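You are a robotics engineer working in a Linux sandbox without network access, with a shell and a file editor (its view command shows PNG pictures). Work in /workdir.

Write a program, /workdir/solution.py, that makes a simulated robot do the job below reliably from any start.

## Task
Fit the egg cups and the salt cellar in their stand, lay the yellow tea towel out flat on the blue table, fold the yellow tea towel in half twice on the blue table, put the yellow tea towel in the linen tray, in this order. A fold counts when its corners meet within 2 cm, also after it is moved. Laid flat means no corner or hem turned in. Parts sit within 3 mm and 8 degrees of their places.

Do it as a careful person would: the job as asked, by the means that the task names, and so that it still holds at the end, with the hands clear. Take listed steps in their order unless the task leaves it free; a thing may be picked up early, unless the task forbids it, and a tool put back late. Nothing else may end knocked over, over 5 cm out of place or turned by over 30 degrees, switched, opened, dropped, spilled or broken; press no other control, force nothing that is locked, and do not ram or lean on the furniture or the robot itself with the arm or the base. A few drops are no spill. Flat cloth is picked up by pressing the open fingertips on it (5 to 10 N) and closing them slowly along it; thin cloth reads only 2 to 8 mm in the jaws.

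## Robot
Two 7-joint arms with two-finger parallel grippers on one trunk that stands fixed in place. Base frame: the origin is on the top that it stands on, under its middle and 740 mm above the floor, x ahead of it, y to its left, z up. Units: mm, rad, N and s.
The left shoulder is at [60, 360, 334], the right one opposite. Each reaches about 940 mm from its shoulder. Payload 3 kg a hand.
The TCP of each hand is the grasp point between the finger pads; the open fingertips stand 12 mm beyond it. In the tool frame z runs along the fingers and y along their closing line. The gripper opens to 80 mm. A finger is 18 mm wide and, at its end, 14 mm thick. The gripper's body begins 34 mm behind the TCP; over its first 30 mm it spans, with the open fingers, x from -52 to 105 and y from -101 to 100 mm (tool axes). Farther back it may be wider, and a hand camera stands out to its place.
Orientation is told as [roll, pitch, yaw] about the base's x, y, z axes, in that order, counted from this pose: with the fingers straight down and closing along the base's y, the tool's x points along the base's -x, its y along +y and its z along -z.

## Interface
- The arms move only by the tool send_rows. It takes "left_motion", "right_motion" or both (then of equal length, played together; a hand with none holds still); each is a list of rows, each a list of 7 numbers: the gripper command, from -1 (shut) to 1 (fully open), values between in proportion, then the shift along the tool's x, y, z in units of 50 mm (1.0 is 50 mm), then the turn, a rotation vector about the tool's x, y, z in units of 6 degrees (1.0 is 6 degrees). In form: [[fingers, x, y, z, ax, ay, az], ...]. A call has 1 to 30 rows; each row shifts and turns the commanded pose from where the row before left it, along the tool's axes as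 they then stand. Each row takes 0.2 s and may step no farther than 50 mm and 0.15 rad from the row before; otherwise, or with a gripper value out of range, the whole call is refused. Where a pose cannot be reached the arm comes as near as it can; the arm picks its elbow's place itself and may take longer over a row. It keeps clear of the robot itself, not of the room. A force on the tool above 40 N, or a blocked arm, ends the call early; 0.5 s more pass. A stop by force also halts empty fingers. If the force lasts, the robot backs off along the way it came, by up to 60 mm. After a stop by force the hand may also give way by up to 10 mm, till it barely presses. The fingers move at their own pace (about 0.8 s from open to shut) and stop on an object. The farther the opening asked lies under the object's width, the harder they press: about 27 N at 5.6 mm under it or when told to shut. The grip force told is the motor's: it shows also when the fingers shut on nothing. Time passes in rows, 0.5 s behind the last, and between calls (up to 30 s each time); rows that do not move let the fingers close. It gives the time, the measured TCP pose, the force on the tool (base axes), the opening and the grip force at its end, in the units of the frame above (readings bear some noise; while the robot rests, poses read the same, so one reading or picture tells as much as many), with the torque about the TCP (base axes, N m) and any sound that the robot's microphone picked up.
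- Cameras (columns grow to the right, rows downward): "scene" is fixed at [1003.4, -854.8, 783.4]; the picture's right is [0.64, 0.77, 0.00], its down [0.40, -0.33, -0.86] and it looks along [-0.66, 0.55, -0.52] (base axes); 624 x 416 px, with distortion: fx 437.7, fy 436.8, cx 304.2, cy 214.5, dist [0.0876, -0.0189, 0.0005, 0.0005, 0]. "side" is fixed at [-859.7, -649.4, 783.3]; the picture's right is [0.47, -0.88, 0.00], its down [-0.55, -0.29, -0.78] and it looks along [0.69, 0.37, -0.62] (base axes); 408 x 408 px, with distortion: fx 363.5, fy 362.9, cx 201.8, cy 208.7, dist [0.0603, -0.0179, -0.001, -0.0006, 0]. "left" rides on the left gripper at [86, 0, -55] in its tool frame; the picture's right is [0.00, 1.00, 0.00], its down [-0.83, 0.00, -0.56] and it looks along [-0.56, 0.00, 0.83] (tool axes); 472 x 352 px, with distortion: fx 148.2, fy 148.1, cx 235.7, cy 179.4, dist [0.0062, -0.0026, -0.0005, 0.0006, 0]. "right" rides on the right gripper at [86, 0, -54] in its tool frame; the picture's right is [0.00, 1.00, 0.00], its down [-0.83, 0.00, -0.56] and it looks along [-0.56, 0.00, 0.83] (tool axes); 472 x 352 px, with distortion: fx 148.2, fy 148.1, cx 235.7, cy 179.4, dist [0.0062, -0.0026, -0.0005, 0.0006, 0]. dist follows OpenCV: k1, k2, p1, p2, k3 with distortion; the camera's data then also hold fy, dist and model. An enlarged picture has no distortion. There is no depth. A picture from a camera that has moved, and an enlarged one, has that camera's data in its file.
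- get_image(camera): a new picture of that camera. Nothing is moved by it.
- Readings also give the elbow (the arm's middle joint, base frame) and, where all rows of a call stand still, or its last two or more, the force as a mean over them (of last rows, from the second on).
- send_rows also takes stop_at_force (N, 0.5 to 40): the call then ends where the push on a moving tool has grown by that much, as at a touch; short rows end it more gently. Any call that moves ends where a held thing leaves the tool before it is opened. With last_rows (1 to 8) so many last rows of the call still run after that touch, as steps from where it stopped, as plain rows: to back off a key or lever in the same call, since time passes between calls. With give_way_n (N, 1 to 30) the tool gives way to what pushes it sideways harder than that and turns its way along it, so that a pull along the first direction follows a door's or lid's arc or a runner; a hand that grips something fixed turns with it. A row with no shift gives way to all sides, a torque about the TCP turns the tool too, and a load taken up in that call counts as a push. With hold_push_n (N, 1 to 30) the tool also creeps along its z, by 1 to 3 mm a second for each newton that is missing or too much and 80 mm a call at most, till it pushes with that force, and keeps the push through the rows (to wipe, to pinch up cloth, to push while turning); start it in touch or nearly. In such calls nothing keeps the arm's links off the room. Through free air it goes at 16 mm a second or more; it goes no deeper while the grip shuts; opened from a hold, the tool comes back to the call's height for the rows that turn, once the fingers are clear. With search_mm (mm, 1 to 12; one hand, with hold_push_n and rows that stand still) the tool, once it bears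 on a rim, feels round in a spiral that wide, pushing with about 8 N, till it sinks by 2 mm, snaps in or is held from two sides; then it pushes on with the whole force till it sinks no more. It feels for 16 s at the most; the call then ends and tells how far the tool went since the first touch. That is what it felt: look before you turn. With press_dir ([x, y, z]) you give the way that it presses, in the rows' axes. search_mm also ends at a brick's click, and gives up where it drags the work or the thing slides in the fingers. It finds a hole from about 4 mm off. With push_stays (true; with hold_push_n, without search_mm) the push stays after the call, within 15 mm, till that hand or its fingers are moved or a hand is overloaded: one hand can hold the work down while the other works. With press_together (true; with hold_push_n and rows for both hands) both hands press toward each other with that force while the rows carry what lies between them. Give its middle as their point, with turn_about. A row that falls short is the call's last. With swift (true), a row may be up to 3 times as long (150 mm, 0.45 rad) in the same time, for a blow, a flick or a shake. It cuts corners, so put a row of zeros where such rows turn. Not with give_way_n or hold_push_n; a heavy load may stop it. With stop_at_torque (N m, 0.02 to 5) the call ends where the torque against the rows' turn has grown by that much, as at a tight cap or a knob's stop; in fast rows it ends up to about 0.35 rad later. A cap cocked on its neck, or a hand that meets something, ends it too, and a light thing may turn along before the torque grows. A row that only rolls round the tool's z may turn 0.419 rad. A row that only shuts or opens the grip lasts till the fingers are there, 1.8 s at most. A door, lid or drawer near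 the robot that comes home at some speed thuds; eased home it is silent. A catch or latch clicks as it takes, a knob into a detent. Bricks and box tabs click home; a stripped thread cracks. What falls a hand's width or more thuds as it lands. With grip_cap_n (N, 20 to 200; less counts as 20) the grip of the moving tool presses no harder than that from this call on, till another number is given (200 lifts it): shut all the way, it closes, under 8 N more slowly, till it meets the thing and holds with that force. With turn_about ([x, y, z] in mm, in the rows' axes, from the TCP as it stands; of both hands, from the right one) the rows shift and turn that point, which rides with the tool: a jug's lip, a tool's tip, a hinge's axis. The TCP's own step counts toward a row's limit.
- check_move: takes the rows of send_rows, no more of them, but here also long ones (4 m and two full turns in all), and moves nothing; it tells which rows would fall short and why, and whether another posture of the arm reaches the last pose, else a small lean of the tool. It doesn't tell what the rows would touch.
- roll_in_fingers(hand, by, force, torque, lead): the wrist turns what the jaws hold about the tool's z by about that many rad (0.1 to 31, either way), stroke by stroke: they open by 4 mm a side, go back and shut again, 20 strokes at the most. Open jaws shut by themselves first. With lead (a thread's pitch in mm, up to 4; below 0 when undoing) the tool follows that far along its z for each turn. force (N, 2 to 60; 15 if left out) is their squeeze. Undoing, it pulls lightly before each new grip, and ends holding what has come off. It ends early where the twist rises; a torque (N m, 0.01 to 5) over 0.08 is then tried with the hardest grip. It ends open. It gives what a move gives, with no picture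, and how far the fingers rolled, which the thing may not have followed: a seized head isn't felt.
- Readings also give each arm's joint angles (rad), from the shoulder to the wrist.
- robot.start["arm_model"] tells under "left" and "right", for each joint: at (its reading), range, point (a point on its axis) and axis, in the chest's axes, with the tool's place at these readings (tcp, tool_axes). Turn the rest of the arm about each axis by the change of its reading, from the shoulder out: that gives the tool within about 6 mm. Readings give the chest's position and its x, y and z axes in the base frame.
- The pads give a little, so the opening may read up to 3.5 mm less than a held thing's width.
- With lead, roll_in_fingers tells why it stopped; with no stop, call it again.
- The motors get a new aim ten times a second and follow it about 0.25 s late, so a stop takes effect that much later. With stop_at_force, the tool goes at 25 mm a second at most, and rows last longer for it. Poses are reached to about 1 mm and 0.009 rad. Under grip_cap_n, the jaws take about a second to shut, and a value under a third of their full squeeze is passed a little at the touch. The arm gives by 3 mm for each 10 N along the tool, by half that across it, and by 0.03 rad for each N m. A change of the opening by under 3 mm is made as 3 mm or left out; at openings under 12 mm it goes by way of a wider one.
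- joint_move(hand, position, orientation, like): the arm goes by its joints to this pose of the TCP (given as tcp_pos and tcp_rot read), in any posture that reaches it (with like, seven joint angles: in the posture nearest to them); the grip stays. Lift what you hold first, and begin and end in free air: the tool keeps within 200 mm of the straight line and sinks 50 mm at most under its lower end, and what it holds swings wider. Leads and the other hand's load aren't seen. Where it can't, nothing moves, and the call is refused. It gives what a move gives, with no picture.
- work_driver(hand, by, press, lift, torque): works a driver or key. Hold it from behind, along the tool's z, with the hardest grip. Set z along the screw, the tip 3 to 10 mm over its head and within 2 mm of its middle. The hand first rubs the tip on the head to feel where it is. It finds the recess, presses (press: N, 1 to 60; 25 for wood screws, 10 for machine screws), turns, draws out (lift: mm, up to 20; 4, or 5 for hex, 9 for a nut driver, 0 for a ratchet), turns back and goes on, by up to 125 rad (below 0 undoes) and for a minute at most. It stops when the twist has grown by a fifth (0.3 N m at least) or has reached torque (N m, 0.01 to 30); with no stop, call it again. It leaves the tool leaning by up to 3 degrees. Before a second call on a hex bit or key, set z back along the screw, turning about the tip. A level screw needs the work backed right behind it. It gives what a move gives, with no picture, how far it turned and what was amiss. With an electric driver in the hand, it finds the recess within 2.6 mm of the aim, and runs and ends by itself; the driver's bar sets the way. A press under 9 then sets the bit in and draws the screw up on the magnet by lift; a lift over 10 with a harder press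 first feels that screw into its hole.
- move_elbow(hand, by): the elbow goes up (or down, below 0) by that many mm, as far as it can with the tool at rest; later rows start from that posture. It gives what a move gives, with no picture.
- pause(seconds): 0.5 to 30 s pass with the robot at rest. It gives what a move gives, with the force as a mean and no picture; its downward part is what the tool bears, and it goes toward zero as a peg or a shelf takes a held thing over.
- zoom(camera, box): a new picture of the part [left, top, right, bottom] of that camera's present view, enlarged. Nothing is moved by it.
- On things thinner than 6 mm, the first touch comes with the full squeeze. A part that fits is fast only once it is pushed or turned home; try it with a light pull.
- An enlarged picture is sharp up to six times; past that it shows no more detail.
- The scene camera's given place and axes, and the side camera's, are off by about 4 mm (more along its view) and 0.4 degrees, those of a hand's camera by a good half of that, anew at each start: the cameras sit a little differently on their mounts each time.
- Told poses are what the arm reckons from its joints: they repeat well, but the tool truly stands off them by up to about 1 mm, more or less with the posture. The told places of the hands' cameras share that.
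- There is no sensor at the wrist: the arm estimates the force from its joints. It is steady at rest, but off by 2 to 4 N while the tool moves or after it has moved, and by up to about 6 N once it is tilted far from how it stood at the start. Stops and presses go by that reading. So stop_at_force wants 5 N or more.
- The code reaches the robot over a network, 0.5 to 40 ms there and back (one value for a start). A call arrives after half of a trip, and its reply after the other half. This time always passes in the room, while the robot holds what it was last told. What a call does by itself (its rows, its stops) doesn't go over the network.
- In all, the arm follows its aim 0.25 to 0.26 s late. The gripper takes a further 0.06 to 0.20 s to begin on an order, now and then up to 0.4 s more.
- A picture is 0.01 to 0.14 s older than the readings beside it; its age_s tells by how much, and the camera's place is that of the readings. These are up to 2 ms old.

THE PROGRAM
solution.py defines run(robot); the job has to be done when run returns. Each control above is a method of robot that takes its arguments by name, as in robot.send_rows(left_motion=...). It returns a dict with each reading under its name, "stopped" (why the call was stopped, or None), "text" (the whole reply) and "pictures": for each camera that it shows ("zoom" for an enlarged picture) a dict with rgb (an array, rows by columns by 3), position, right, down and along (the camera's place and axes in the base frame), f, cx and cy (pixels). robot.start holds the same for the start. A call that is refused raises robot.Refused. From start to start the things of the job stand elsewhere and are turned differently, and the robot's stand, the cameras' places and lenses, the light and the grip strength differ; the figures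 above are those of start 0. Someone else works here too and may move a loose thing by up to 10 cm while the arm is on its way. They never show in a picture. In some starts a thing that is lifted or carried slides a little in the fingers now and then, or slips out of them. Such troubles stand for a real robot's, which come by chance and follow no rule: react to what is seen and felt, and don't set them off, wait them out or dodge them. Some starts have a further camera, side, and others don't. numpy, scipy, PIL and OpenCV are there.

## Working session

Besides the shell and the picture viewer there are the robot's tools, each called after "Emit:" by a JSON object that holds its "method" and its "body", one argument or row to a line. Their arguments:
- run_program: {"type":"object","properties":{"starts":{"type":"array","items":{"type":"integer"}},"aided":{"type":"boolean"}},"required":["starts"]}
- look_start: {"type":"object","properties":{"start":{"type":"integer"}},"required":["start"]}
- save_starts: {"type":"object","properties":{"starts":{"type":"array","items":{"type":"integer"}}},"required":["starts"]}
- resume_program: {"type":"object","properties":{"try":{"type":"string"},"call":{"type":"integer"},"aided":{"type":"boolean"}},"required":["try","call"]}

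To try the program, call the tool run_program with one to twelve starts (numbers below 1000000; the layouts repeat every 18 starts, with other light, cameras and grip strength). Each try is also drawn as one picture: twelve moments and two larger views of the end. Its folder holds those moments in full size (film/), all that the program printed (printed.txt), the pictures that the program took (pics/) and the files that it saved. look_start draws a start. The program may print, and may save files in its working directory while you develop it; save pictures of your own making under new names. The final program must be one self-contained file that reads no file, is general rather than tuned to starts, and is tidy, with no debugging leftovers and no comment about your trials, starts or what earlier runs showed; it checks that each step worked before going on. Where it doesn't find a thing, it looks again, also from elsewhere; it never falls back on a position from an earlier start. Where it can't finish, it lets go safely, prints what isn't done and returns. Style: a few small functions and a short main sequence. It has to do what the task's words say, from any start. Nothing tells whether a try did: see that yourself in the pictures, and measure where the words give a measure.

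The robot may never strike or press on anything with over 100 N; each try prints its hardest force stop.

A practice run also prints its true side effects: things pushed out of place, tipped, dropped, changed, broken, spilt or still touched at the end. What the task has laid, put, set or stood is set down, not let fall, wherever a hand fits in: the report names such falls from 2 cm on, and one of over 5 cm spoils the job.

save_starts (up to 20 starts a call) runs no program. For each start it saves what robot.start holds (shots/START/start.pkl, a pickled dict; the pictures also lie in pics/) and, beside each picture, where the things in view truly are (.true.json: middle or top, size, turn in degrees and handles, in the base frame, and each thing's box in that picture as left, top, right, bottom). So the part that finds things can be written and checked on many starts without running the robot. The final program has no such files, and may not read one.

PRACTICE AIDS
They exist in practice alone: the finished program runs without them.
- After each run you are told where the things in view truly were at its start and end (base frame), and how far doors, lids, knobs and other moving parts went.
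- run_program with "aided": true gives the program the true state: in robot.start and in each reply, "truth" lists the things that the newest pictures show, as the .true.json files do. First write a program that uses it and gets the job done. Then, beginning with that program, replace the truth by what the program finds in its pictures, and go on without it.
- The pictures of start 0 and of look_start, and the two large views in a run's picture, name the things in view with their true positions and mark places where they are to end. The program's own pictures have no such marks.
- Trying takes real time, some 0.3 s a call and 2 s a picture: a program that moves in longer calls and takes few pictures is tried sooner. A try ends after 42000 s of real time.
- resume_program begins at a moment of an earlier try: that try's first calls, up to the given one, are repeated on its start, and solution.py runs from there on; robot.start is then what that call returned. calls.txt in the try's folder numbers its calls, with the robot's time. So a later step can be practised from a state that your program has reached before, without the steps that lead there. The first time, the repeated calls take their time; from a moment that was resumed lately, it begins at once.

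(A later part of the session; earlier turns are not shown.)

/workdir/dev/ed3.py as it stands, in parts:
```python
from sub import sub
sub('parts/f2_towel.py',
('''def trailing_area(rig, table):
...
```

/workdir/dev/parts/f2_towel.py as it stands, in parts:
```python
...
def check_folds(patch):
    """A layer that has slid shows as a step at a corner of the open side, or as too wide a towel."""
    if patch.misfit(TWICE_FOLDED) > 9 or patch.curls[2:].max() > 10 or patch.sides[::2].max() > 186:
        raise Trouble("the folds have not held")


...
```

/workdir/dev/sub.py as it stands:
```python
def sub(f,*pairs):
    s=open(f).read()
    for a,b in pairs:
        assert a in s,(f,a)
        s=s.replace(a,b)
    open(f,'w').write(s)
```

```bash
cd /workdir/dev; python3 - <<'EOF'
from sub import sub
sub('parts/f2_towel.py',('patch.curls[2:].max() > 10','patch.curls[2:].max() > 8.5'))
EOF
cat parts/b_arm.py parts/c_vision.py parts/e1_reach.py parts/f1_tray.py
```

```text
# ---------------------------------------------------------------- the arms' postures

JOINT_LOW = np.array([-2.862, -1.728, -2.862, 0.105, -2.862, -0.576, -3.648])
JOINT_HIGH = np.array([2.862, 1.728, 2.862, 3.037, 2.862, 3.124, 2.077])
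UPPER_ARM, FOREARM, KINK, WRIST, HAND = 316.0, 384.0, 82.5, 88.0, 207.0

# Balls that cover the gripper's body, its cameras and its open fingers: tool x, y, z and radius.
HAND_BALLS = np.array([(0, y, -62, 33) for y in (-70, -35, 0, 35, 70)]
                      + [(-34, 0, -52, 24), (88, 0, -56, 26), (50, 0, -80, 20), (0, 0, -115, 46)]
                      + [(0, y, -120, 28) for y in (-62, 62)]
                      + [(0, y, z, 12) for y in (-38, 38) for z in (-22, 0)], float)
# Balls that cover the mast, its bracket and the arms' feet: base x, y, z and radius.
MAST_BALLS = np.array([(10 - 0.21 * z, 0, z, 24) for z in range(130, 1100, 40)]
                      + [(x, 0, 92, 35) for x in (-88, -45, 0, 42)] + [(0, 0, 22, 48)], float)
FOOT_BALLS = np.array([(0, 0, z, 62) for z in (90, 140, 190, 240)]
                      + [(0, 0, 25, 74), (-60, 0, 70, 72), (-90, 50, 0, 55), (-90, -50, 0, 55)], float)


def dot(a, b):
    return (a * b).sum(-1, keepdims=True)


def postures(hand, poses, last_joint):
    """The joint angles that reach the poses with those angles of the last joint: four ways each, NaN for none."""
    mirror = np.array([1.0, -SIDE[hand], 1.0])
    axes = axes_of(poses)
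    q7 = np.asarray(last_joint, float)[:, None, None, None]
    along = (axes[..., 2] * mirror)[..., None, None, None, :]
    out = (-axes[..., 0] * mirror)[..., None, None, None, :] * np.cos(q7) \
        - SIDE[hand] * (axes[..., 1] * mirror)[..., None, None, None, :] * np.sin(q7)
    span = ((poses[..., :3] - SHOULDER[hand]) * mirror)[..., None, None, None, :] - HAND * along - WRIST * out
    upper, lower = np.hypot(UPPER_ARM, KINK), np.hypot(FOREARM, KINK)
    with np.errstate(invalid="ignore"):
        q4 = np.arctan(KINK / UPPER_ARM) + np.arctan(KINK / FOREARM) \
            + np.arccos((dot(span, span) - upper ** 2 - lower ** 2) / (2 * upper * lower))
        ahead = FOREARM + UPPER_ARM * np.cos(q4) + KINK * np.sin(q4)
        q6 = np.arctan2(dot(span, out), dot(span, along)) + np.array([1.0, -1.0])[:, None, None] \
            * np.arccos(ahead / np.hypot(dot(span, out), dot(span, along)))
    fore = along * np.cos(q6) + out * np.sin(q6)
    under = (span - ahead * fore) / (KINK * np.cos(q4) - KINK - UPPER_ARM * np.sin(q4))
    arm = fore * np.cos(q4) - under * np.sin(q4)
    hinge = np.cross(fore, under)
    knuckle = np.cross(out, along)
    q5 = np.arctan2(dot(np.cross(hinge, knuckle), fore), dot(hinge, knuckle))
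    flip = np.array([1.0, -1.0])[:, None]
    q2 = flip * np.arccos(np.clip(arm[..., 2:], -1, 1))
    q1 = np.arctan2(flip * arm[..., 1:2], flip * arm[..., :1])
    pivot = np.concatenate([-np.sin(q1), np.cos(q1), 0 * q1], -1)
    q3 = np.arctan2(dot(np.cross(pivot, hinge), arm), dot(pivot, hinge))
    joints = np.concatenate(np.broadcast_arrays(q1, q2, q3, q4, q5, wrap(q6, 1.3), q7), -1)
    return joints.reshape(*np.shape(poses)[:-1], -1, 7)


def links(hand, joints):
    """An arm in its postures: the TCP, the tool's axes, and balls that cover it from the shoulder to the wrist."""
    q = np.moveaxis(np.asarray(joints, float), -1, 0)[..., None]
    c, s, mirror = np.cos(q), np.sin(q), np.array([1.0, -SIDE[hand], 1.0])
    radial = np.concatenate([c[0], s[0], 0 * c[0]], -1)
    pivot = np.cross(UP, radial)
    arm = UP * c[1] + radial * s[1]
    hinge = pivot * c[2] + np.cross(arm, pivot) * s[2]
    front = np.cross(hinge, arm)
    fore, under = arm * c[3] + front * s[3], front * c[3] - arm * s[3]
    knuckle = hinge * c[4] + np.cross(fore, hinge) * s[4]
    below = np.cross(knuckle, fore)
    along, out = fore * c[5] + below * s[5], fore * s[5] - below * c[5]
    axes = np.stack([knuckle * s[6] - out * c[6], -SIDE[hand] * (knuckle * c[6] + out * s[6]), along], -1)
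    elbow = UPPER_ARM * arm + KINK * front
    wrist = elbow - KINK * under + FOREARM * fore
    flange = wrist + WRIST * out
    centres, radii = zip(
        (70 * pivot, 60), (-70 * pivot, 60), (90 * arm, 58), (160 * arm, 58), (235 * arm + 15 * front, 60),
        (elbow + 52 * hinge, 58), (elbow - 52 * hinge, 58), (wrist - 300 * fore + 15 * under, 60),
        (wrist - 230 * fore, 56), (wrist - 160 * fore + 60 * knuckle, 40), (wrist - 95 * fore + 85 * knuckle, 36),
        (wrist + 75 * knuckle, 54), (wrist, 52), (flange - 35 * along, 48), (flange + 30 * along, 48))
    return ((flange + HAND * along) * mirror + SHOULDER[hand], axes * mirror[:, None],
            lifted(np.stack(centres, -2) * mirror + SHOULDER[hand], radii))


def hand_balls(tcp, axes):
    return lifted(tcp[..., None, :] + HAND_BALLS[:, :3] @ np.swapaxes(axes, -1, -2), HAND_BALLS[:, 3])


def arm_balls(hand, joints):
    tcp, axes, balls = links(hand, joints)
    return np.concatenate([balls, hand_balls(tcp, axes)], -2)


def gap(balls, others):
    """The least distance between two sets of balls."""
    a, b = balls[..., :3], others[..., :3]
    squared = dot(a, a) + np.swapaxes(dot(b, b), -1, -2) - 2 * a @ np.swapaxes(b, -1, -2)
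    return (np.sqrt(np.maximum(squared, 0)) - balls[..., 3:] - np.swapaxes(others[..., 3:], -1, -2)).min((-1, -2))


def foot_balls(hand):
    return FOOT_BALLS + [*SHOULDER[hand][:2], 0.0, 0.0]


# ---------------------------------------------------------------- pictures

CAMERA_PLACE = np.array([86.0, 0.0, -55.0])
CAMERA_AXES = np.array([[0.0, 1.0, 0.0], [-0.83, 0.0, -0.56], [-0.56, 0.0, 0.83]])


class View:
    """A picture, as brightness, warmth (red over blue) and yellowness (green over the two), all logarithmic."""

    def __init__(self, picture, state, hand=None):
        self.position = np.array(picture["position"], float)
        self.axes = np.array([picture[key] for key in ("right", "down", "along")], float)
        self.matrix = np.array([picture["f"], picture.get("fy", picture["f"]), picture["cx"], picture["cy"]])
        self.dist = np.array(picture.get("dist", np.zeros(5)), float)
        red, green, blue = np.moveaxis(np.log(picture["rgb"] + np.float32(6)), -1, 0)
        self.colour = np.dstack([(red + green + blue) / 3, red - blue, 2 * green - red - blue]).astype(np.float32)
        self.size = np.array(red.shape[::-1])
        self.nearness = self.hiding(state, hand)

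    def pixels(self, points):
        local = (np.asarray(points, float) - self.position) @ self.axes.T
        flat = local[..., :2] / np.maximum(local[..., 2:], 1e-3)
        r2 = np.minimum(dot(flat, flat), 6.0)
        return flat * (1 + self.dist[0] * r2 + self.dist[1] * r2 ** 2) * self.matrix[:2] + self.matrix[2:]

    def hiding(self, state, hand):
        """For each pixel, one over the distance of the arm or the mast that it shows."""
        balls = [arm_balls(h, state[h + "_joint angles"])[:-len(HAND_BALLS) - 2 if h == hand else None] for h in HANDS]
        balls = np.vstack(balls + [MAST_BALLS] + [foot_balls(h) for h in HANDS])
        grid = np.dstack(np.meshgrid(*[np.arange(0, n, 4.0) + 1.5 for n in self.size]))
        rays = unit(lifted((grid - self.matrix[2:]) / self.matrix[:2], 1.0) @ self.axes)
        way = balls[:, :3] - self.position
        hits = rays @ way.T > np.sqrt(np.maximum(length(way) ** 2 - balls[:, 3] ** 2, 1.0))
        nearness = (hits / np.maximum(length(way) - balls[:, 3] / 2, 1.0)).max(-1)
        if hand:
            x, y, z = np.moveaxis(rays @ Rotation.from_euler("xyz", state[hand + "_tcp_rot"]).as_matrix() @ DOWN, -1, 0)
            nearness[(-x > 1.05 * z) & (abs(y) < -0.8 * x) | (-x > 2.0 * z)] = 1.0
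        return cv2.resize(nearness.astype(np.float32), tuple(self.size), interpolation=cv2.INTER_LINEAR)

    def sample(self, points):
        """The colours at a grid of points, and which of them can be seen."""
        at = np.clip(self.pixels(points), -9, 9999).astype(np.float32).reshape(len(points), -1, 2)
        colour = cv2.remap(self.colour, at, None, cv2.INTER_LINEAR, borderMode=cv2.BORDER_REPLICATE)
        nearness = cv2.remap(self.nearness, at, None, cv2.INTER_LINEAR, borderValue=1.0).reshape(points.shape[:-1])
        return colour.reshape(points.shape), nearness * length(points - self.position) < 1


def zoomed(rig, camera, pixels, size):
    """A picture that is enlarged to those pixels of a camera's view."""
    pixels = np.clip(pixels, 0, size)
    half = np.clip(size * max(np.ptp(pixels, axis=0) / size) / 2 + size / 100, size / 12, size / 2)
    middle = np.clip((pixels.min(0) + pixels.max(0)) / 2, half, size - half)
    picture = rig.call("zoom", camera=camera, box=np.r_[middle - half, middle + half].round().tolist())["pictures"]["zoom"]
    return View(picture, rig.state, camera if camera in HANDS else None)


def look(rig, hand, points=None):
    """A picture by a hand's camera: whole, or enlarged to the given points."""
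    if points is None:
        return View(rig.call("get_image", camera=hand)["pictures"][hand], rig.state, hand)
    lens, tool = rig.robot.start["pictures"][hand], rig.measured(hand)
    local = ((points - tool[:3]) @ axes_of(tool) - CAMERA_PLACE) @ CAMERA_AXES.T
    pixels = local[:, :2] / np.maximum(local[:, 2:], 1.0) * lens["f"] + [lens["cx"], lens["cy"]]
    return zoomed(rig, hand, pixels, np.array(lens["rgb"].shape[1::-1]))


def fixed_views(rig, points):
    """Pictures by the cameras that are fixed in the room, enlarged to the given points."""
    views = []
    for camera in set(rig.robot.start["pictures"]) - set(HANDS):
        lens = View(rig.robot.start["pictures"][camera], rig.state)
        views.append(zoomed(rig, camera, lens.pixels(points), lens.size))
    return views


def inside(points, centre, angle, half):
    """How far points lie inside a rectangle."""
    return (half - abs(turned(points - centre, -angle))).min(-1)


class Box:
    """A rectangular thing: its half sides, the heights of its rim, and whether it is warmer than what is round it."""

    def __init__(self, half, heights, warm):
        self.half, self.heights, self.sign = np.array(half), heights, 1.0 if warm else -1.0
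        self.step = self.half.min() / 16
        self.normals = np.repeat([(1.0, 0.0), (0.0, 1.0), (-1.0, 0.0), (0.0, -1.0)], 30, axis=0)
        self.outline = (self.normals + across(self.normals) * np.tile(np.linspace(-0.85, 0.85, 30), 4)[:, None]) * self.half

    def edges(self, views, centre, angle, width):
        """How plainly its edges show at that place, and what share of them is in view."""
        points, normals = centre + turned(self.outline, angle), turned(self.normals, angle)
        probes = points[:, None] + normals[:, None] * width * np.array([-1.5, -1, -0.5, 0.5, 1, 1.5])[:, None]
        total, counts = 0.0, 0
        for view in views:
            facing = dot(view.position[:2] - points, normals) > 0
            colour, seen = view.sample(lifted(probes, np.where(facing, *self.heights)))
            total += (seen.all(1) * np.tanh(self.sign * (colour[:, :3, 1] - colour[:, 3:, 1]).mean(1) / 0.6)).sum()
            counts += seen.all(1)
        return total / max(counts.sum(), 40), (counts > 0).mean()

    def fit(self, views, centre, angle):
        """Its middle and its turn, from a near guess, and how plainly it shows there."""
        size = self.half.mean()
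        place = np.r_[centre, angle * size]
        for width in self.step * np.array([1.2, 0.35]):
            place = optimize.minimize(
                lambda v: -self.edges(views, v[:2], v[2] / size, width)[0], place, method="Nelder-Mead",
                options={"initial_simplex": place + np.eye(4, 3) * width, "xatol": width / 20, "fatol": 1e-3}).x
        plain, share = self.edges(views, place[:2], place[2] / size, self.step)
        return place[:2], place[2] / size, plain * min(1.0, share / 0.5)

    def find(self, views, allowed):
        """Like fit, without a guess. allowed tells at which points, and with which turn, its middle may be."""
        grid = lattice((-800, -1100), (1300, 1100), self.step)
        samples = [view.sample(lifted(grid, self.heights[1])) for view in views]
        warmth = sum(seen * np.clip((colour[..., 1] - 0.15) / 0.2, -1, 1) for colour, seen in samples)
        warmth = (self.sign * warmth / np.sqrt(np.maximum(sum(seen for _, seen in samples), 1))).astype(np.float32)
        reach = (int(length(self.half) / self.step) + 5) * self.step
        patch = lattice((-reach, -reach), (reach + 1, reach + 1), self.step)
        found = []
        for angle in np.radians(np.arange(-90, 90 if np.ptp(self.half) else 0, 4.0)):
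            depth = inside(patch, 0.0, angle, self.half) / self.step
            kernel = np.select([depth > 3, depth > -3], [0.25, np.clip(2 * depth, -1, 1)]).astype(np.float32)
            score = np.where(allowed(grid, angle), cv2.filter2D(warmth, -1, kernel, borderType=cv2.BORDER_CONSTANT), -np.inf)
            found.append((score.max(), *grid.reshape(-1, 2)[score.argmax()], angle))
        _, x, y, angle = max(found)
        return self.fit(views, (x, y), angle)


# ---------------------------------------------------------------- finding ways for an arm

YAWS = np.radians(np.arange(0, 360, 15.0))
RESTS = {"left": ((130.0, 380.0), 400.0, -np.pi / 2), "right": ((-30.0, -850.0), 460.0, -2.0)}


def joints_of(rig, hand):
    return np.array(rig.state[hand + "_joint angles"])


def awkwardness(joints):
    """A cost for postures that are twisted or near the ends of the joints' ranges."""
    room = np.minimum(joints - JOINT_LOW, JOINT_HIGH - joints)
    return 4 * abs(joints[..., 2]) + 2 * abs(joints[..., 4]) + 300 * (np.maximum(0, 0.3 - room) ** 2).sum(-1)


class Space:
    """The room that one arm has, with the other one in a given posture and with things on the table."""

    def __init__(self, table, hand, other_joints, things=()):
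        self.table, self.hand = table, hand
        self.feet = np.vstack([foot_balls(h) for h in HANDS] + [(*SHOULDER[h][:2], 60.0, 98.0) for h in HANDS])
        other = arm_balls(OTHER[hand], other_joints) + [0, 0, 0, 26]
        self.fixed = np.vstack([table.obstacles, other, *things])

    def clearance(self, joints, floor=0.0):
        """How near the arm comes, in these postures, to anything; the walls behind the table included."""
        balls = arm_balls(self.hand, joints)
        walls = ((TABLE_HALF + [80, 35] - self.table.of(balls) * [-1, 1]).min(-1) - balls[..., 3])[..., 2:].min(-1)
        top = (balls[..., :-4, 2] - balls[..., :-4, 3]).min(-1) - floor
        return np.min([gap(balls[..., 2:, :], self.fixed), gap(balls[..., 9:, :], self.feet), walls, top,
                       gap(balls[..., 11:, :], balls[..., :4, :])], axis=0)

    def best_postures(self, ways, margin=24.0):
        """For each list of poses: the best posture for the first, from which the others can follow, and its cost."""
        last_joint = np.linspace(JOINT_LOW[6] + 0.1, JOINT_HIGH[6] - 0.1, max(56, 1500 // len(ways)))
        joints = postures(self.hand, ways, last_joint).swapaxes(1, 2)
        able = ((joints > JOINT_LOW + 0.05) & (joints < JOINT_HIGH - 0.05)).all((2, 3)) & (abs(joints[..., 2]) < 1.2).all(2)
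        costs = np.full(able.shape, np.inf)
        crowding = 58 * np.maximum(0, 1 - self.clearance(joints[able]) / margin) ** 2
        failures = np.exp(-3 * length(joints[able][:, :1] - np.reshape(self.table.shunned[self.hand], (-1, 7))) ** 2).sum(-1)
        costs[able] = (awkwardness(joints[able]) + crowding).max(-1) + 60 * failures
        return joints[np.arange(len(ways)), costs.argmin(-1), 0], costs.min(-1)

    def over(self, xy, z, yaw):
        """A posture with the hand pointing down over a point of the table's frame, and its cost."""
        joints, costs = self.best_postures(np.array([[pose(self.table.at(xy), z, y)] for y in YAWS]))
        best = np.argmin(costs + 8 * abs(wrap(YAWS - yaw - self.table.angle)))
        return joints[best], costs[best]

    def way(self, start, goal, attempt=0):
        """Postures that lead from one to another with the hand high, pointing down and clear of everything; or None."""
        ends = np.array([start, goal])
        (places, tools, _), rooms = links(self.hand, ends), self.clearance(ends, 45.0)
        tilt = max(-0.5, tools[:, 2, 2].max() + 0.06)

        def free(first, second, count=14):
            joints = np.linspace(first, second, count)
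            tcp, axes, _ = links(self.hand, joints)
            wanted = np.minimum(22, (rooms - 4 + length(tcp[..., None, :] - places) / 8).min(-1))
            high = tcp[..., 2] > np.minimum(155, (places[:, 2] - 6 + length(tcp[..., None, :] - places) / 12).min(-1))
            return ((self.clearance(joints, 45.0) > wanted) & (axes[..., 2, 2] < tilt) & high).all(0)

        if not attempt and free(start, goal, 30):
            return [goal]
        way = grow_way(start, goal, free)
        return way and shortened(way, free)


def grow_way(start, goal, free):
    """A list of postures from one to another, by legs that are free: two trees of them grow till they meet."""
    trees = [[start]], [[goal]]
    for spread in np.linspace(0.4, 2.0, 14):
        for tree in trees:
            aims = start + (goal - start) * RANDOM.uniform(-0.1, 1.1, (240, 1))
            aims += RANDOM.normal(size=aims.shape) * [1, 1, 0.6, 1, 0.6, 1, 1] * RANDOM.uniform(0.2, spread, (240, 1))
            tips = np.array([way[-1] for way in tree])
            roots = length(aims[:, None] - tips).argmin(1)
            steps = unit(aims - tips[roots]) * RANDOM.uniform(0.2, 1.0, (240, 1))
            vias = np.clip(tips[roots] + steps, JOINT_LOW + 0.1, JOINT_HIGH - 0.1)
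            tree += [tree[k] + [via] for k, via, able in zip(roots, vias, free(tips[roots], vias, 8)) if able]
        first, second = [np.array([way[-1] for way in tree]) for tree in trees]
        mates = length(first[:, None] - second).argmin(1)
        close = np.argsort(length(first - second[mates]))[:120]
        ways = [trees[0][k] + trees[1][mates[k]][::-1] for k in close[free(first[close], second[mates[close]], 20)]]
        if ways:
            return min(ways, key=lambda way: length(np.diff(way, axis=0)).sum())
    return None


def shortened(way, free):
    """A way without its start, and without the postures that can be left out; one between its ends stays."""
    way, kept = np.array(way), [0]
    while kept[-1] < len(way) - 1:
        later = np.arange(kept[-1] + 1, len(way) - (kept == [0] and len(way) > 2))
        kept.append(later[free(way[kept[-1]], way[later], 30)].max(initial=later[0]))
    return list(way[kept[1:]])


def present_space(rig, table, hand):
    return Space(table, hand, joints_of(rig, OTHER[hand]))


def step_to(rig, hand, joints, splits=2):
    """Takes an arm to a posture by its joints, in several legs if need be. Tells whether it got there."""
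    tcp, axes, _ = links(hand, joints)
    angles = Rotation.from_matrix(axes @ DOWN).as_euler("xyz")
    try:
        reply = rig.call("joint_move", hand=hand, position=tcp.tolist(), orientation=angles.tolist(), like=joints.tolist())
    except Trouble:
        halfway = (joints_of(rig, hand) + joints) / 2
        return splits > 0 and step_to(rig, hand, halfway, splits - 1) and step_to(rig, hand, joints, splits - 1)
    rig.aim[hand], rig.last_posture[hand] = rig.measured(hand, bearing(hand, tcp) - 0.785 * SIDE[hand]), joints
    return length(rig.aim[hand][:3] - tcp) < 10


def withdraw(rig, hand, poses):
    """Takes a hand back up through poses or, if its arm is blocked, by the joints to the posture that it came from."""
    try:
        rig.go({hand: poses}, step=24.0)
    except Trouble:
        if not step_to(rig, hand, rig.last_posture[hand]):
            raise


def travel(rig, table, hand, goal):
    """Takes an arm to a posture. Tells whether there was a way."""
    for attempt in range(3):
        way = present_space(rig, table, hand).way(joints_of(rig, hand), goal, attempt)
        if way and all(step_to(rig, hand, joints) for joints in way):
            return True
    return False


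def hover(rig, table, hand, xy, z, yaw):
    """Takes a hand, pointing down, over a point of the table's frame. Tells whether there was room for it."""
    joints, cost = present_space(rig, table, hand).over(xy, z, yaw)
    return cost < 20 and travel(rig, table, hand, joints)


def straighten(rig, table, hands=HANDS):
    """Brings arms whose elbows have wandered back into their best postures."""
    rig.raise_elbows(hands)
    for h in hands:
        if abs(joints_of(rig, h)[2]) > 0.3:
            joints, costs = present_space(rig, table, h).best_postures(rig.aim[h][None, None])
            if costs[0] < 60 and (not rig.holds(h) or length(joints[0] - joints_of(rig, h)) < 1.6):
                travel(rig, table, h, joints[0])


def rest_posture(table, hand):
    return Space(table, hand, np.zeros(7)).over(*RESTS[hand])[0]


def rest(rig, table, hand):
    """Takes an arm out of the other's way."""
    goal = rest_posture(table, hand)
    if rig.aim[hand][2] < 90:
        rig.move({hand: [shifted(rig.aim[hand], dz=110 - rig.aim[hand][2])]}, step=24.0)
    for _ in range(3):
        if length(joints_of(rig, hand) - goal) < 0.2 or travel(rig, table, hand, goal):
            return
        rig.move({hand: [shifted(rig.aim[hand], *(-40 * axes_of(rig.aim[hand])[:, 2]))]})
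    raise Trouble(f"the {hand} arm finds no way to its rest")


def pitched(xy, z, yaw, pitch):
    return pose(xy, z, yaw, pitch * heading(yaw))


# ---------------------------------------------------------------- moving the tray

TRAY_ASIDE = np.array([180.0, 508.0, 0.0])
TRAY_FLOOR = 5.0


def see_tray(rig, table):
    """Looks down on the tray, from further places if it is not where it was."""
    centre, angle = table.tray
    for spot, reach in ((centre, 170), ((150.0, 380.0), 240), ((150.0, 150.0), 240)):
        if hover(rig, table, "left", np.maximum(spot, (120, 0)), 350, -np.pi / 2):
            view = look(rig, "left", square(table.at(spot), 90 + reach, 15))
            found = TRAY.fit([view], table.at(centre), angle + table.angle)
            if found[2] < 0.6:
                found = TRAY.find([view], lambda grid, _: length(table.of(grid) - spot) < reach)
            if found[2] > 0.4:
                table.tray = table.of(found[0]), wrap(found[1] - table.angle, 0.7, np.pi)
                return view
    raise Trouble("the tray is not to be seen")


def rim_poses(table, places):
    """The left hand's poses on the rim of a long side while the tray goes through places: x, y and turn."""
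    options = []
    for turn, pitch, along in itertools.product((0.0, np.pi), (0.0, 0.15, -0.2, -0.4), (0.0, 40.0, 80.0)):
        points = table.at([place[:2] + turned((along, -113.0), place[2]) for place in places])
        yaws = places[:, 2] + table.angle + turn
        middles = bearing("left", points) - 0.785
        yaws = yaws + 2 * np.pi * np.round((middles - yaws).mean() / (2 * np.pi))
        poses = np.array([pitched(point, 29.0, yaw, pitch) for point, yaw in zip(points, yaws)])
        crowding = 45 - gap(hand_balls(poses[:, :3], axes_of(poses)), np.vstack([MAST_BALLS, foot_balls("left")]))
        cost = strain("left", poses) + np.maximum(0, crowding) + 200 * np.maximum(0, abs(yaws - middles) - 2.4)
        options.append((cost.max() + 20 * abs(pitch) + along / 10, poses))
    return min(options, key=lambda option: option[0])[1]


def slide_tray(rig, table, *places):
    """Takes the tray by its rim and slides it through places, as often as it takes to get it to the last one."""
    hand = "left"
    rest(rig, table, "right")
    for _ in range(5):
        see_tray(rig, table)
        miss = np.r_[table.tray] - places[-1]
        if length(miss[:2]) < 15 and abs(miss[2]) < 0.08:
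            return
        places = places if length(miss[:2]) > 60 else places[-1:]
        corners = np.array([np.r_[table.tray], *places])
        way = np.vstack([np.linspace(a, b, 4, endpoint=False) for a, b in zip(corners, corners[1:])] + [corners[-1]])
        poses = rim_poses(table, way)
        joints, costs = present_space(rig, table, hand).best_postures(shifted(poses[0], dz=100)[None, None])
        if not np.isfinite(costs[0]) or not travel(rig, table, hand, joints[0]):
            break
        poses[:, 3] += wrap(poses[0, 3], rig.aim[hand][3]) - poses[0, 3]
        rig.opening[hand] = 32.0
        rig.go({hand: [shifted(poses[0], dz=23)]}, step=18.0)
        if not rig.move({hand: [poses[0]]}, stop_at_force=10.0):
            rig.grip([hand], 0.0)
            if rig.holds(hand):
                rig.move({hand: list(poses[1:])}, step=16.0)
                table.tray = (way[k := length(poses - rig.aim[hand]).argmin(), :2], way[k, 2])
            rig.aim[hand] = rig.measured(hand)
            rig.grip([hand], 20.0)
        rig.rise([hand], 130, step=26.0)
    raise Trouble("the tray cannot be brought to its place")
```

```bash
cd /workdir/dev; cat parts/e2_parts.py
```

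```text
# ---------------------------------------------------------------- seeing the cups and the salt cellar

def probe(view, grid, floor, offsets):
    """The colours at points set off from a grid: away from the camera, to its left and up. Also, where all are seen."""
    away = unit(grid - view.position[:2])[..., None, :]
    offsets = np.asarray(offsets, float)
    points = grid[..., None, :] + away * offsets[:, :1] + across(away) * offsets[:, 1:2]
    colour, seen = view.sample(lifted(points, floor + offsets[:, 2]))
    return colour, seen.all(-1)


def rings(radii, z, angles):
    return np.vstack([lifted(radius * heading(angles), z) for radius in radii])


def evenly(scores):
    """The mean of scores, less something for their being uneven."""
    return np.maximum(0, scores.mean(-1) - scores.std(-1) / 2)


def cup_score(view, grid, floor):
    """How much each point looks like the place of an egg cup: a white rim that is darker within."""
    colour, seen = probe(view, grid, floor, rings((17.5, 21.5, 26), 52, np.arange(12) * np.pi / 6))
    inner, rim, outer = np.split(colour, 3, axis=-2)
    paler = np.tanh(np.minimum(rim[..., 0] - inner[..., 0], length((rim - outer)[..., :2])) / 0.2)
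    return np.where(seen, evenly(paler) * (abs(rim[..., 1:].mean(-2)).max(-1) < 0.4), np.nan)


def salt_score(view, grid, floor):
    """How much each point looks like the place of the salt cellar: a barrel, bluer than the table, under a metal cap."""
    barrel = [(-14, 0, 33), (-13, 0, 43), (-12, 0, 51), (-10, 7, 48), (-10, -7, 48), (-11, 8, 38), (-11, -8, 38)]
    beside = [(0, v, z) for v in (-19, 19) for z in (22, 32, 42)]
    foot_and_cap = [(-19, 0, 0), (-16, 9, 0), (-16, -9, 0), (-11, 0, 62), (-9, 6, 61), (-9, -6, 61)]
    colour, seen = probe(view, grid, floor, barrel + beside + foot_and_cap)
    around = colour[..., 7:, 1].reshape(*seen.shape, 4, 3).mean(-1).min(-1, keepdims=True)
    around = np.minimum(around, np.percentile(view.colour[..., 1], 20) + 0.1 + 0.3 * (floor > 0))
    return np.where(seen, np.tanh((around - colour[..., :7, 1]).mean(-1) / 0.3), np.nan)


def flanks(outline, out):
    """Points that far outside a part's outline: along it from its foot, to the side, and toward the camera."""
    return np.array([(z, side * (radius + out), 0.0) for z, radius in outline for side in (-1, 1)])


def hoop(z, radius):
    """Such points round the side of a part that faces the camera."""
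    return np.insert(radius * heading(np.pi / 2 + np.linspace(-0.9, 0.9, 5)), 0, z, axis=1)


def contrast(first, second, enough):
    return np.tanh(length((first - second)[..., :2] * [0.5, 1.0]) / enough)


def warmer(first, second):
    return np.tanh((first - second)[..., 1] / 0.35)


def lying_cup_score(colours):
    """How much the colours at such points look like an egg cup: a white bowl with a blue band, and a foot."""
    outline = ((3, 15.5), (25, 16), (31, 19), (37, 20.5))
    inner = colours(flanks(outline, -4))
    edges = contrast(inner, colours(flanks(outline, 4)), 0.25) * (abs(inner[..., 1]) < 0.5)
    return evenly(edges) * np.maximum(0, warmer(colours(hoop(37, 20.5)), colours(hoop(44.5, 22))).mean(-1))


def lying_salt_score(colours):
    """How much the colours at such points look like the salt cellar: a blue barrel that ends in a grey dome."""
    outline = ((4, 12.5), (18, 14), (32, 14.5), (52, 11.5))
    inner = colours(flanks(outline, -3.5))
    barrel = evenly(warmer(colours(flanks(outline, 3.5)), inner)) * (inner[..., 1].mean(-1) < -0.35)
    foot = warmer(*[colours([(z, 0, -12), (z, 0, 12)]).max(-2) for z in (-3, 3)])
    neck = warmer(colours(hoop(61, 11)), colours(hoop(53, 11.5))).mean(-1)
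    dome = contrast(*[colours(lifted(radius * heading(np.linspace(-1.2, 1.2, 7)) + [59, 0])) for radius in (8, 14)], 0.15)
    return barrel * 0.2 * (1 + foot + neck + 2 * evenly(dome))


def axis_of(lie):
    """The axis of a part that lies. A lie is its middle, the heading from its foot to its top, and the rise of that."""
    return lifted(heading(lie[..., 3]) * np.cos(lie[..., 4:]), np.sin(lie[..., 4]))


@dataclasses.dataclass(eq=False)
class Kind:
    """A kind of part: how it is told and how surely, where it is gripped, its radii, and how it comes to lie."""
    name: str
    score: object
    lying_score: object
    doubt: float
    height: float
    grip: float
    opening: float
    radius: float
    foot: float
    hole: float
    lying_height: float
    lying_rise: float

    def find(self, views, grid, floor):
        """The points of a grid where such a part stands in all the views that show them; the plainest first."""
        maps = np.array([self.score(view, grid, floor) for view in views])
        found = []
        for view, scores in zip(views, np.nan_to_num(maps)):
            while scores.max() > 0.45:
                near = length(grid - grid.reshape(-1, 2)[scores.argmax()])
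                weights = np.maximum(0, scores - 0.85 * scores.max()) * (near < 15)
                xy = (grid * weights[..., None]).sum((0, 1)) / weights.sum()
                support = np.nanmean([scores.max(), *maps[:, near < 12].max(-1)])
                if support > 0.45:
                    found.append((support - length(xy - view.position[:2]) / 3000, xy))
                scores[near < 46] = 0
        return [xy for _, xy in sorted(found, key=lambda sighting: -sighting[0])]

    def rate(self, view, lies):
        """How much a view shows such a part in these lies; NaN where it cannot tell."""
        axis = axis_of(lies)
        side = unit(np.cross(axis, lies[..., :3] - view.position))
        frame = np.stack([axis, side, np.cross(axis, side)], -2)

        def colours(points):
            colour, seen = view.sample(lies[..., None, :3] + (np.array(points) - [self.height / 2, 0, 0]) @ frame)
            return np.where(seen[..., None], colour, np.nan)

        return self.lying_score(colours)

    def find_lying(self, views, grid, floor):
        """The lies in which such a part shows at points of a grid; the plainest first."""
        middles = lifted(grid, floor + self.lying_height)
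        busy = ndimage.morphological_gradient(top_view(views, middles)[0][..., 1], 9) > 0.3
        lies = np.stack([lifted(lifted(middles, turn), self.lying_rise) for turn in YAWS], -2)
        maps = np.zeros((len(views), *lies.shape[:-1]))
        maps[:, busy] = [self.rate(view, lies[busy]) for view in views] if busy.any() else 0
        scores = ndimage.maximum_filter(np.nan_to_num(maps), (1, 3, 3, 1)).sum(0) / np.maximum(np.isfinite(maps).sum(0), 2)
        found = []
        while scores.max() > (0.22 if self is CUP else 0.3):
            found.append(lies.reshape(-1, 5)[scores.argmax()])
            scores[length(grid - found[-1][:2]) < 36] = 0
        return found

    def fit_lying(self, views, guess):
        """The lie, near a guess or its reverse, that fits the views best, and how plainly it shows in them."""
        lies = guess + np.outer((0, np.pi), (0, 0, 0, 1, 0))
        for spread in (1.0, 0.6, 0.4, 0.25, 0.15, 0.08):
            lies = RANDOM.choice(lies, 8000) + RANDOM.normal(size=(8000, 5)) * spread * [10, 10, 6, 0.3, 0.3]
            scores = np.nan_to_num([self.rate(view, lies) for view in views]).mean(0)
            lies = lies[np.argsort(-scores)[:50]]
        return np.median(lies[np.cos(lies[:, 3] - lies[0, 3]) > 0], axis=0), scores.max()


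CUP = Kind("an egg cup", cup_score, lying_cup_score, doubt=4.5, height=52.0, grip=45.0, opening=66.0,
           radius=24.0, foot=16.0, hole=17.5, lying_height=19.0, lying_rise=0.12)
SALT = Kind("the salt cellar", salt_score, lying_salt_score, doubt=7.0, height=70.0, grip=62.0, opening=52.0,
            radius=16.0, foot=12.5, hole=14.0, lying_height=14.0, lying_rise=-0.08)
STAND_TOP, HOLE_FLOOR = 16.0, 8.0
OUTLOOKS = [("right", 0.0), ("right", -0.9), ("right", 1.2), ("left", 0.0), ("left", 0.5), ("right", 0.5), ("right", -0.45)]


def round_edge(view, guess, reach, z, radius, spread, weights=None):
    """The middle of a round edge, told from its side toward the camera: by any change, or by these weights of colour."""
    grid = lattice(guess - reach, guess + reach, reach / 24)
    colour, _ = probe(view, grid, z, rings((radius - 0.5, radius + 0.5), 0, np.pi + np.linspace(-spread, spread, 25)))
    change = np.subtract(*np.split(colour, 2, axis=-2))
    scores = np.tanh((length(change[..., :2]) if weights is None else change @ weights) / 0.15).mean(-1)
    return grid.reshape(-1, 2)[ndimage.gaussian_filter(scores, 1).argmax()]


def square(xy, reach, z):
    return lifted(xy + QUARTERS * reach, z)


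def holes_of(stand, kind):
    centre, angle = stand
    return centre + turned(QUARTERS * 40 if kind is CUP else np.zeros((1, 2)), angle)


def nearest(points, xy):
    return points[np.argmin(length(points - xy))]


class Part:
    """A part that stands on a floor of some height or, with a lie, has fallen over."""

    def __init__(self, kind, xy, floor=0.0, lie=None):
        self.kind, self.xy, self.floor, self.lie = kind, xy, floor, lie

    def along(self, z):
        """The point of its axis that far from its foot."""
        if self.lie is None:
            return lifted(self.xy, self.floor + z)
        return self.lie[:3] + (z - self.kind.height / 2) * axis_of(self.lie)

    def balls(self):
        radius = self.kind.radius
        return np.array([(*self.along(z), radius) for z in (radius, self.kind.height + 3 - radius)])


class Setting:
    """The stand and the parts that sit in it, stand elsewhere or have fallen over, as far as the views show them."""

    def __init__(self, table, views, salt_seated):
        def on_table(points):
            return (inside(table.of(points), 0, 0, TABLE_HALF) > 5) & (inside(table.of(points), *table.tray, TRAY_HALF) < -20)

        def add(candidates, count):
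            for part in candidates:
                apart = all(length(part.xy - p.xy) > 35 + 8 * (part.lie is not None and part.kind is p.kind) for p in parts)
                if sum(p.kind is part.kind for p in parts) < count and (on_table(part.xy) or self.on_stand(part.xy)) and apart:
                    parts.append(part)

        *self.stand, plain = STAND.find(views, lambda points, _: on_table(points))
        grid = table.at(lattice((-260, -625), (400, 200), 2.0))
        self.parts = parts = [Part(SALT, self.stand[0], HOLE_FLOOR)] if salt_seated and not self.lacks_salt(views) else []
        add(self.standing(CUP, views, grid), 4)
        if len(views) > 2:
            add(self.lying(CUP, views, grid[::2, ::2]), 4)
            add(self.lying(SALT, views, grid[::2, ::2]), 1)
        add(self.standing(SALT, views, grid), 1)
        self.whole = plain > 0.3 and len(parts) == 5

    @property
    def seated(self):
        return [p for p in self.parts if p.floor == HOLE_FLOOR]

    @property
    def fallen(self):
        return [p for p in self.parts if p.lie is not None]

    @property
    def loose(self):
        return [p for p in self.parts if p.floor != HOLE_FLOOR and p.lie is None]

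    def lacks_salt(self, views):
        scores = np.array([salt_score(view, lattice(self.stand[0] - 8, self.stand[0] + 9, 1.0), HOLE_FLOOR) for view in views])
        return np.isfinite(scores).any() and np.nanmax(scores) < -0.42

    def on_stand(self, points):
        return inside(points, *self.stand, STAND.half) > 0

    def standing(self, kind, views, grid):
        for xy in kind.find(views, grid, HOLE_FLOOR * self.on_stand(grid)[..., None]):
            in_hole = length(holes_of(self.stand, kind) - xy).min() < kind.doubt + 4
            yield Part(kind, xy, HOLE_FLOOR + 3 * (kind is SALT) if in_hole else STAND_TOP * self.on_stand(xy))

    def lying(self, kind, views, grid):
        return [Part(kind, lie[:2], lie=lie) for lie in kind.find_lying(views, grid, STAND_TOP * self.on_stand(grid))]

    def others(self, part=None):
        return [p for p in self.parts if p is not part]

    def things(self, but=None):
        return [p.balls() for p in self.others(but)]

    def hole_for(self, part):
        """The free hole that is nearest to a part on the stand, else to the right arm's foot; or None."""
        free = [hole for hole in holes_of(self.stand, part.kind) if all(length(hole - p.xy) > 38 for p in self.others(part))]
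        return nearest(np.array(free), part.xy if part.floor else SHOULDER["right"][:2]) if free else None


def survey_parts(rig, table, attempt, salt_seated):
    """Looks at the parts from more and more sides, till all are found. Only a close look tells if the salt sits well."""
    field = [(x, y) for x in (-150 - 50 * bool(attempt), 380) for y in (-600, 150 * bool(attempt))]
    field, views = lifted(table.at(field)), []
    for k in np.roll(range(len(OUTLOOKS)), attempt // 2):
        hand, turn = OUTLOOKS[k]
        foot = table.of(SHOULDER[hand])
        spot = foot + 310 * heading(angle_of(np.array([100.0, -200.0]) - foot) + turn)
        rest(rig, table, OTHER[hand])
        if hover(rig, table, hand, spot, 380, angle_of(table.of(SHOULDER["right"]) - spot)):
            views.append(look(rig, hand, field))
            setting = Setting(table, views, salt_seated)
            if setting.whole and (not attempt or not setting.loose or len(views) > 2):
                return setting
    return Setting(table, views + fixed_views(rig, field), salt_seated)
```

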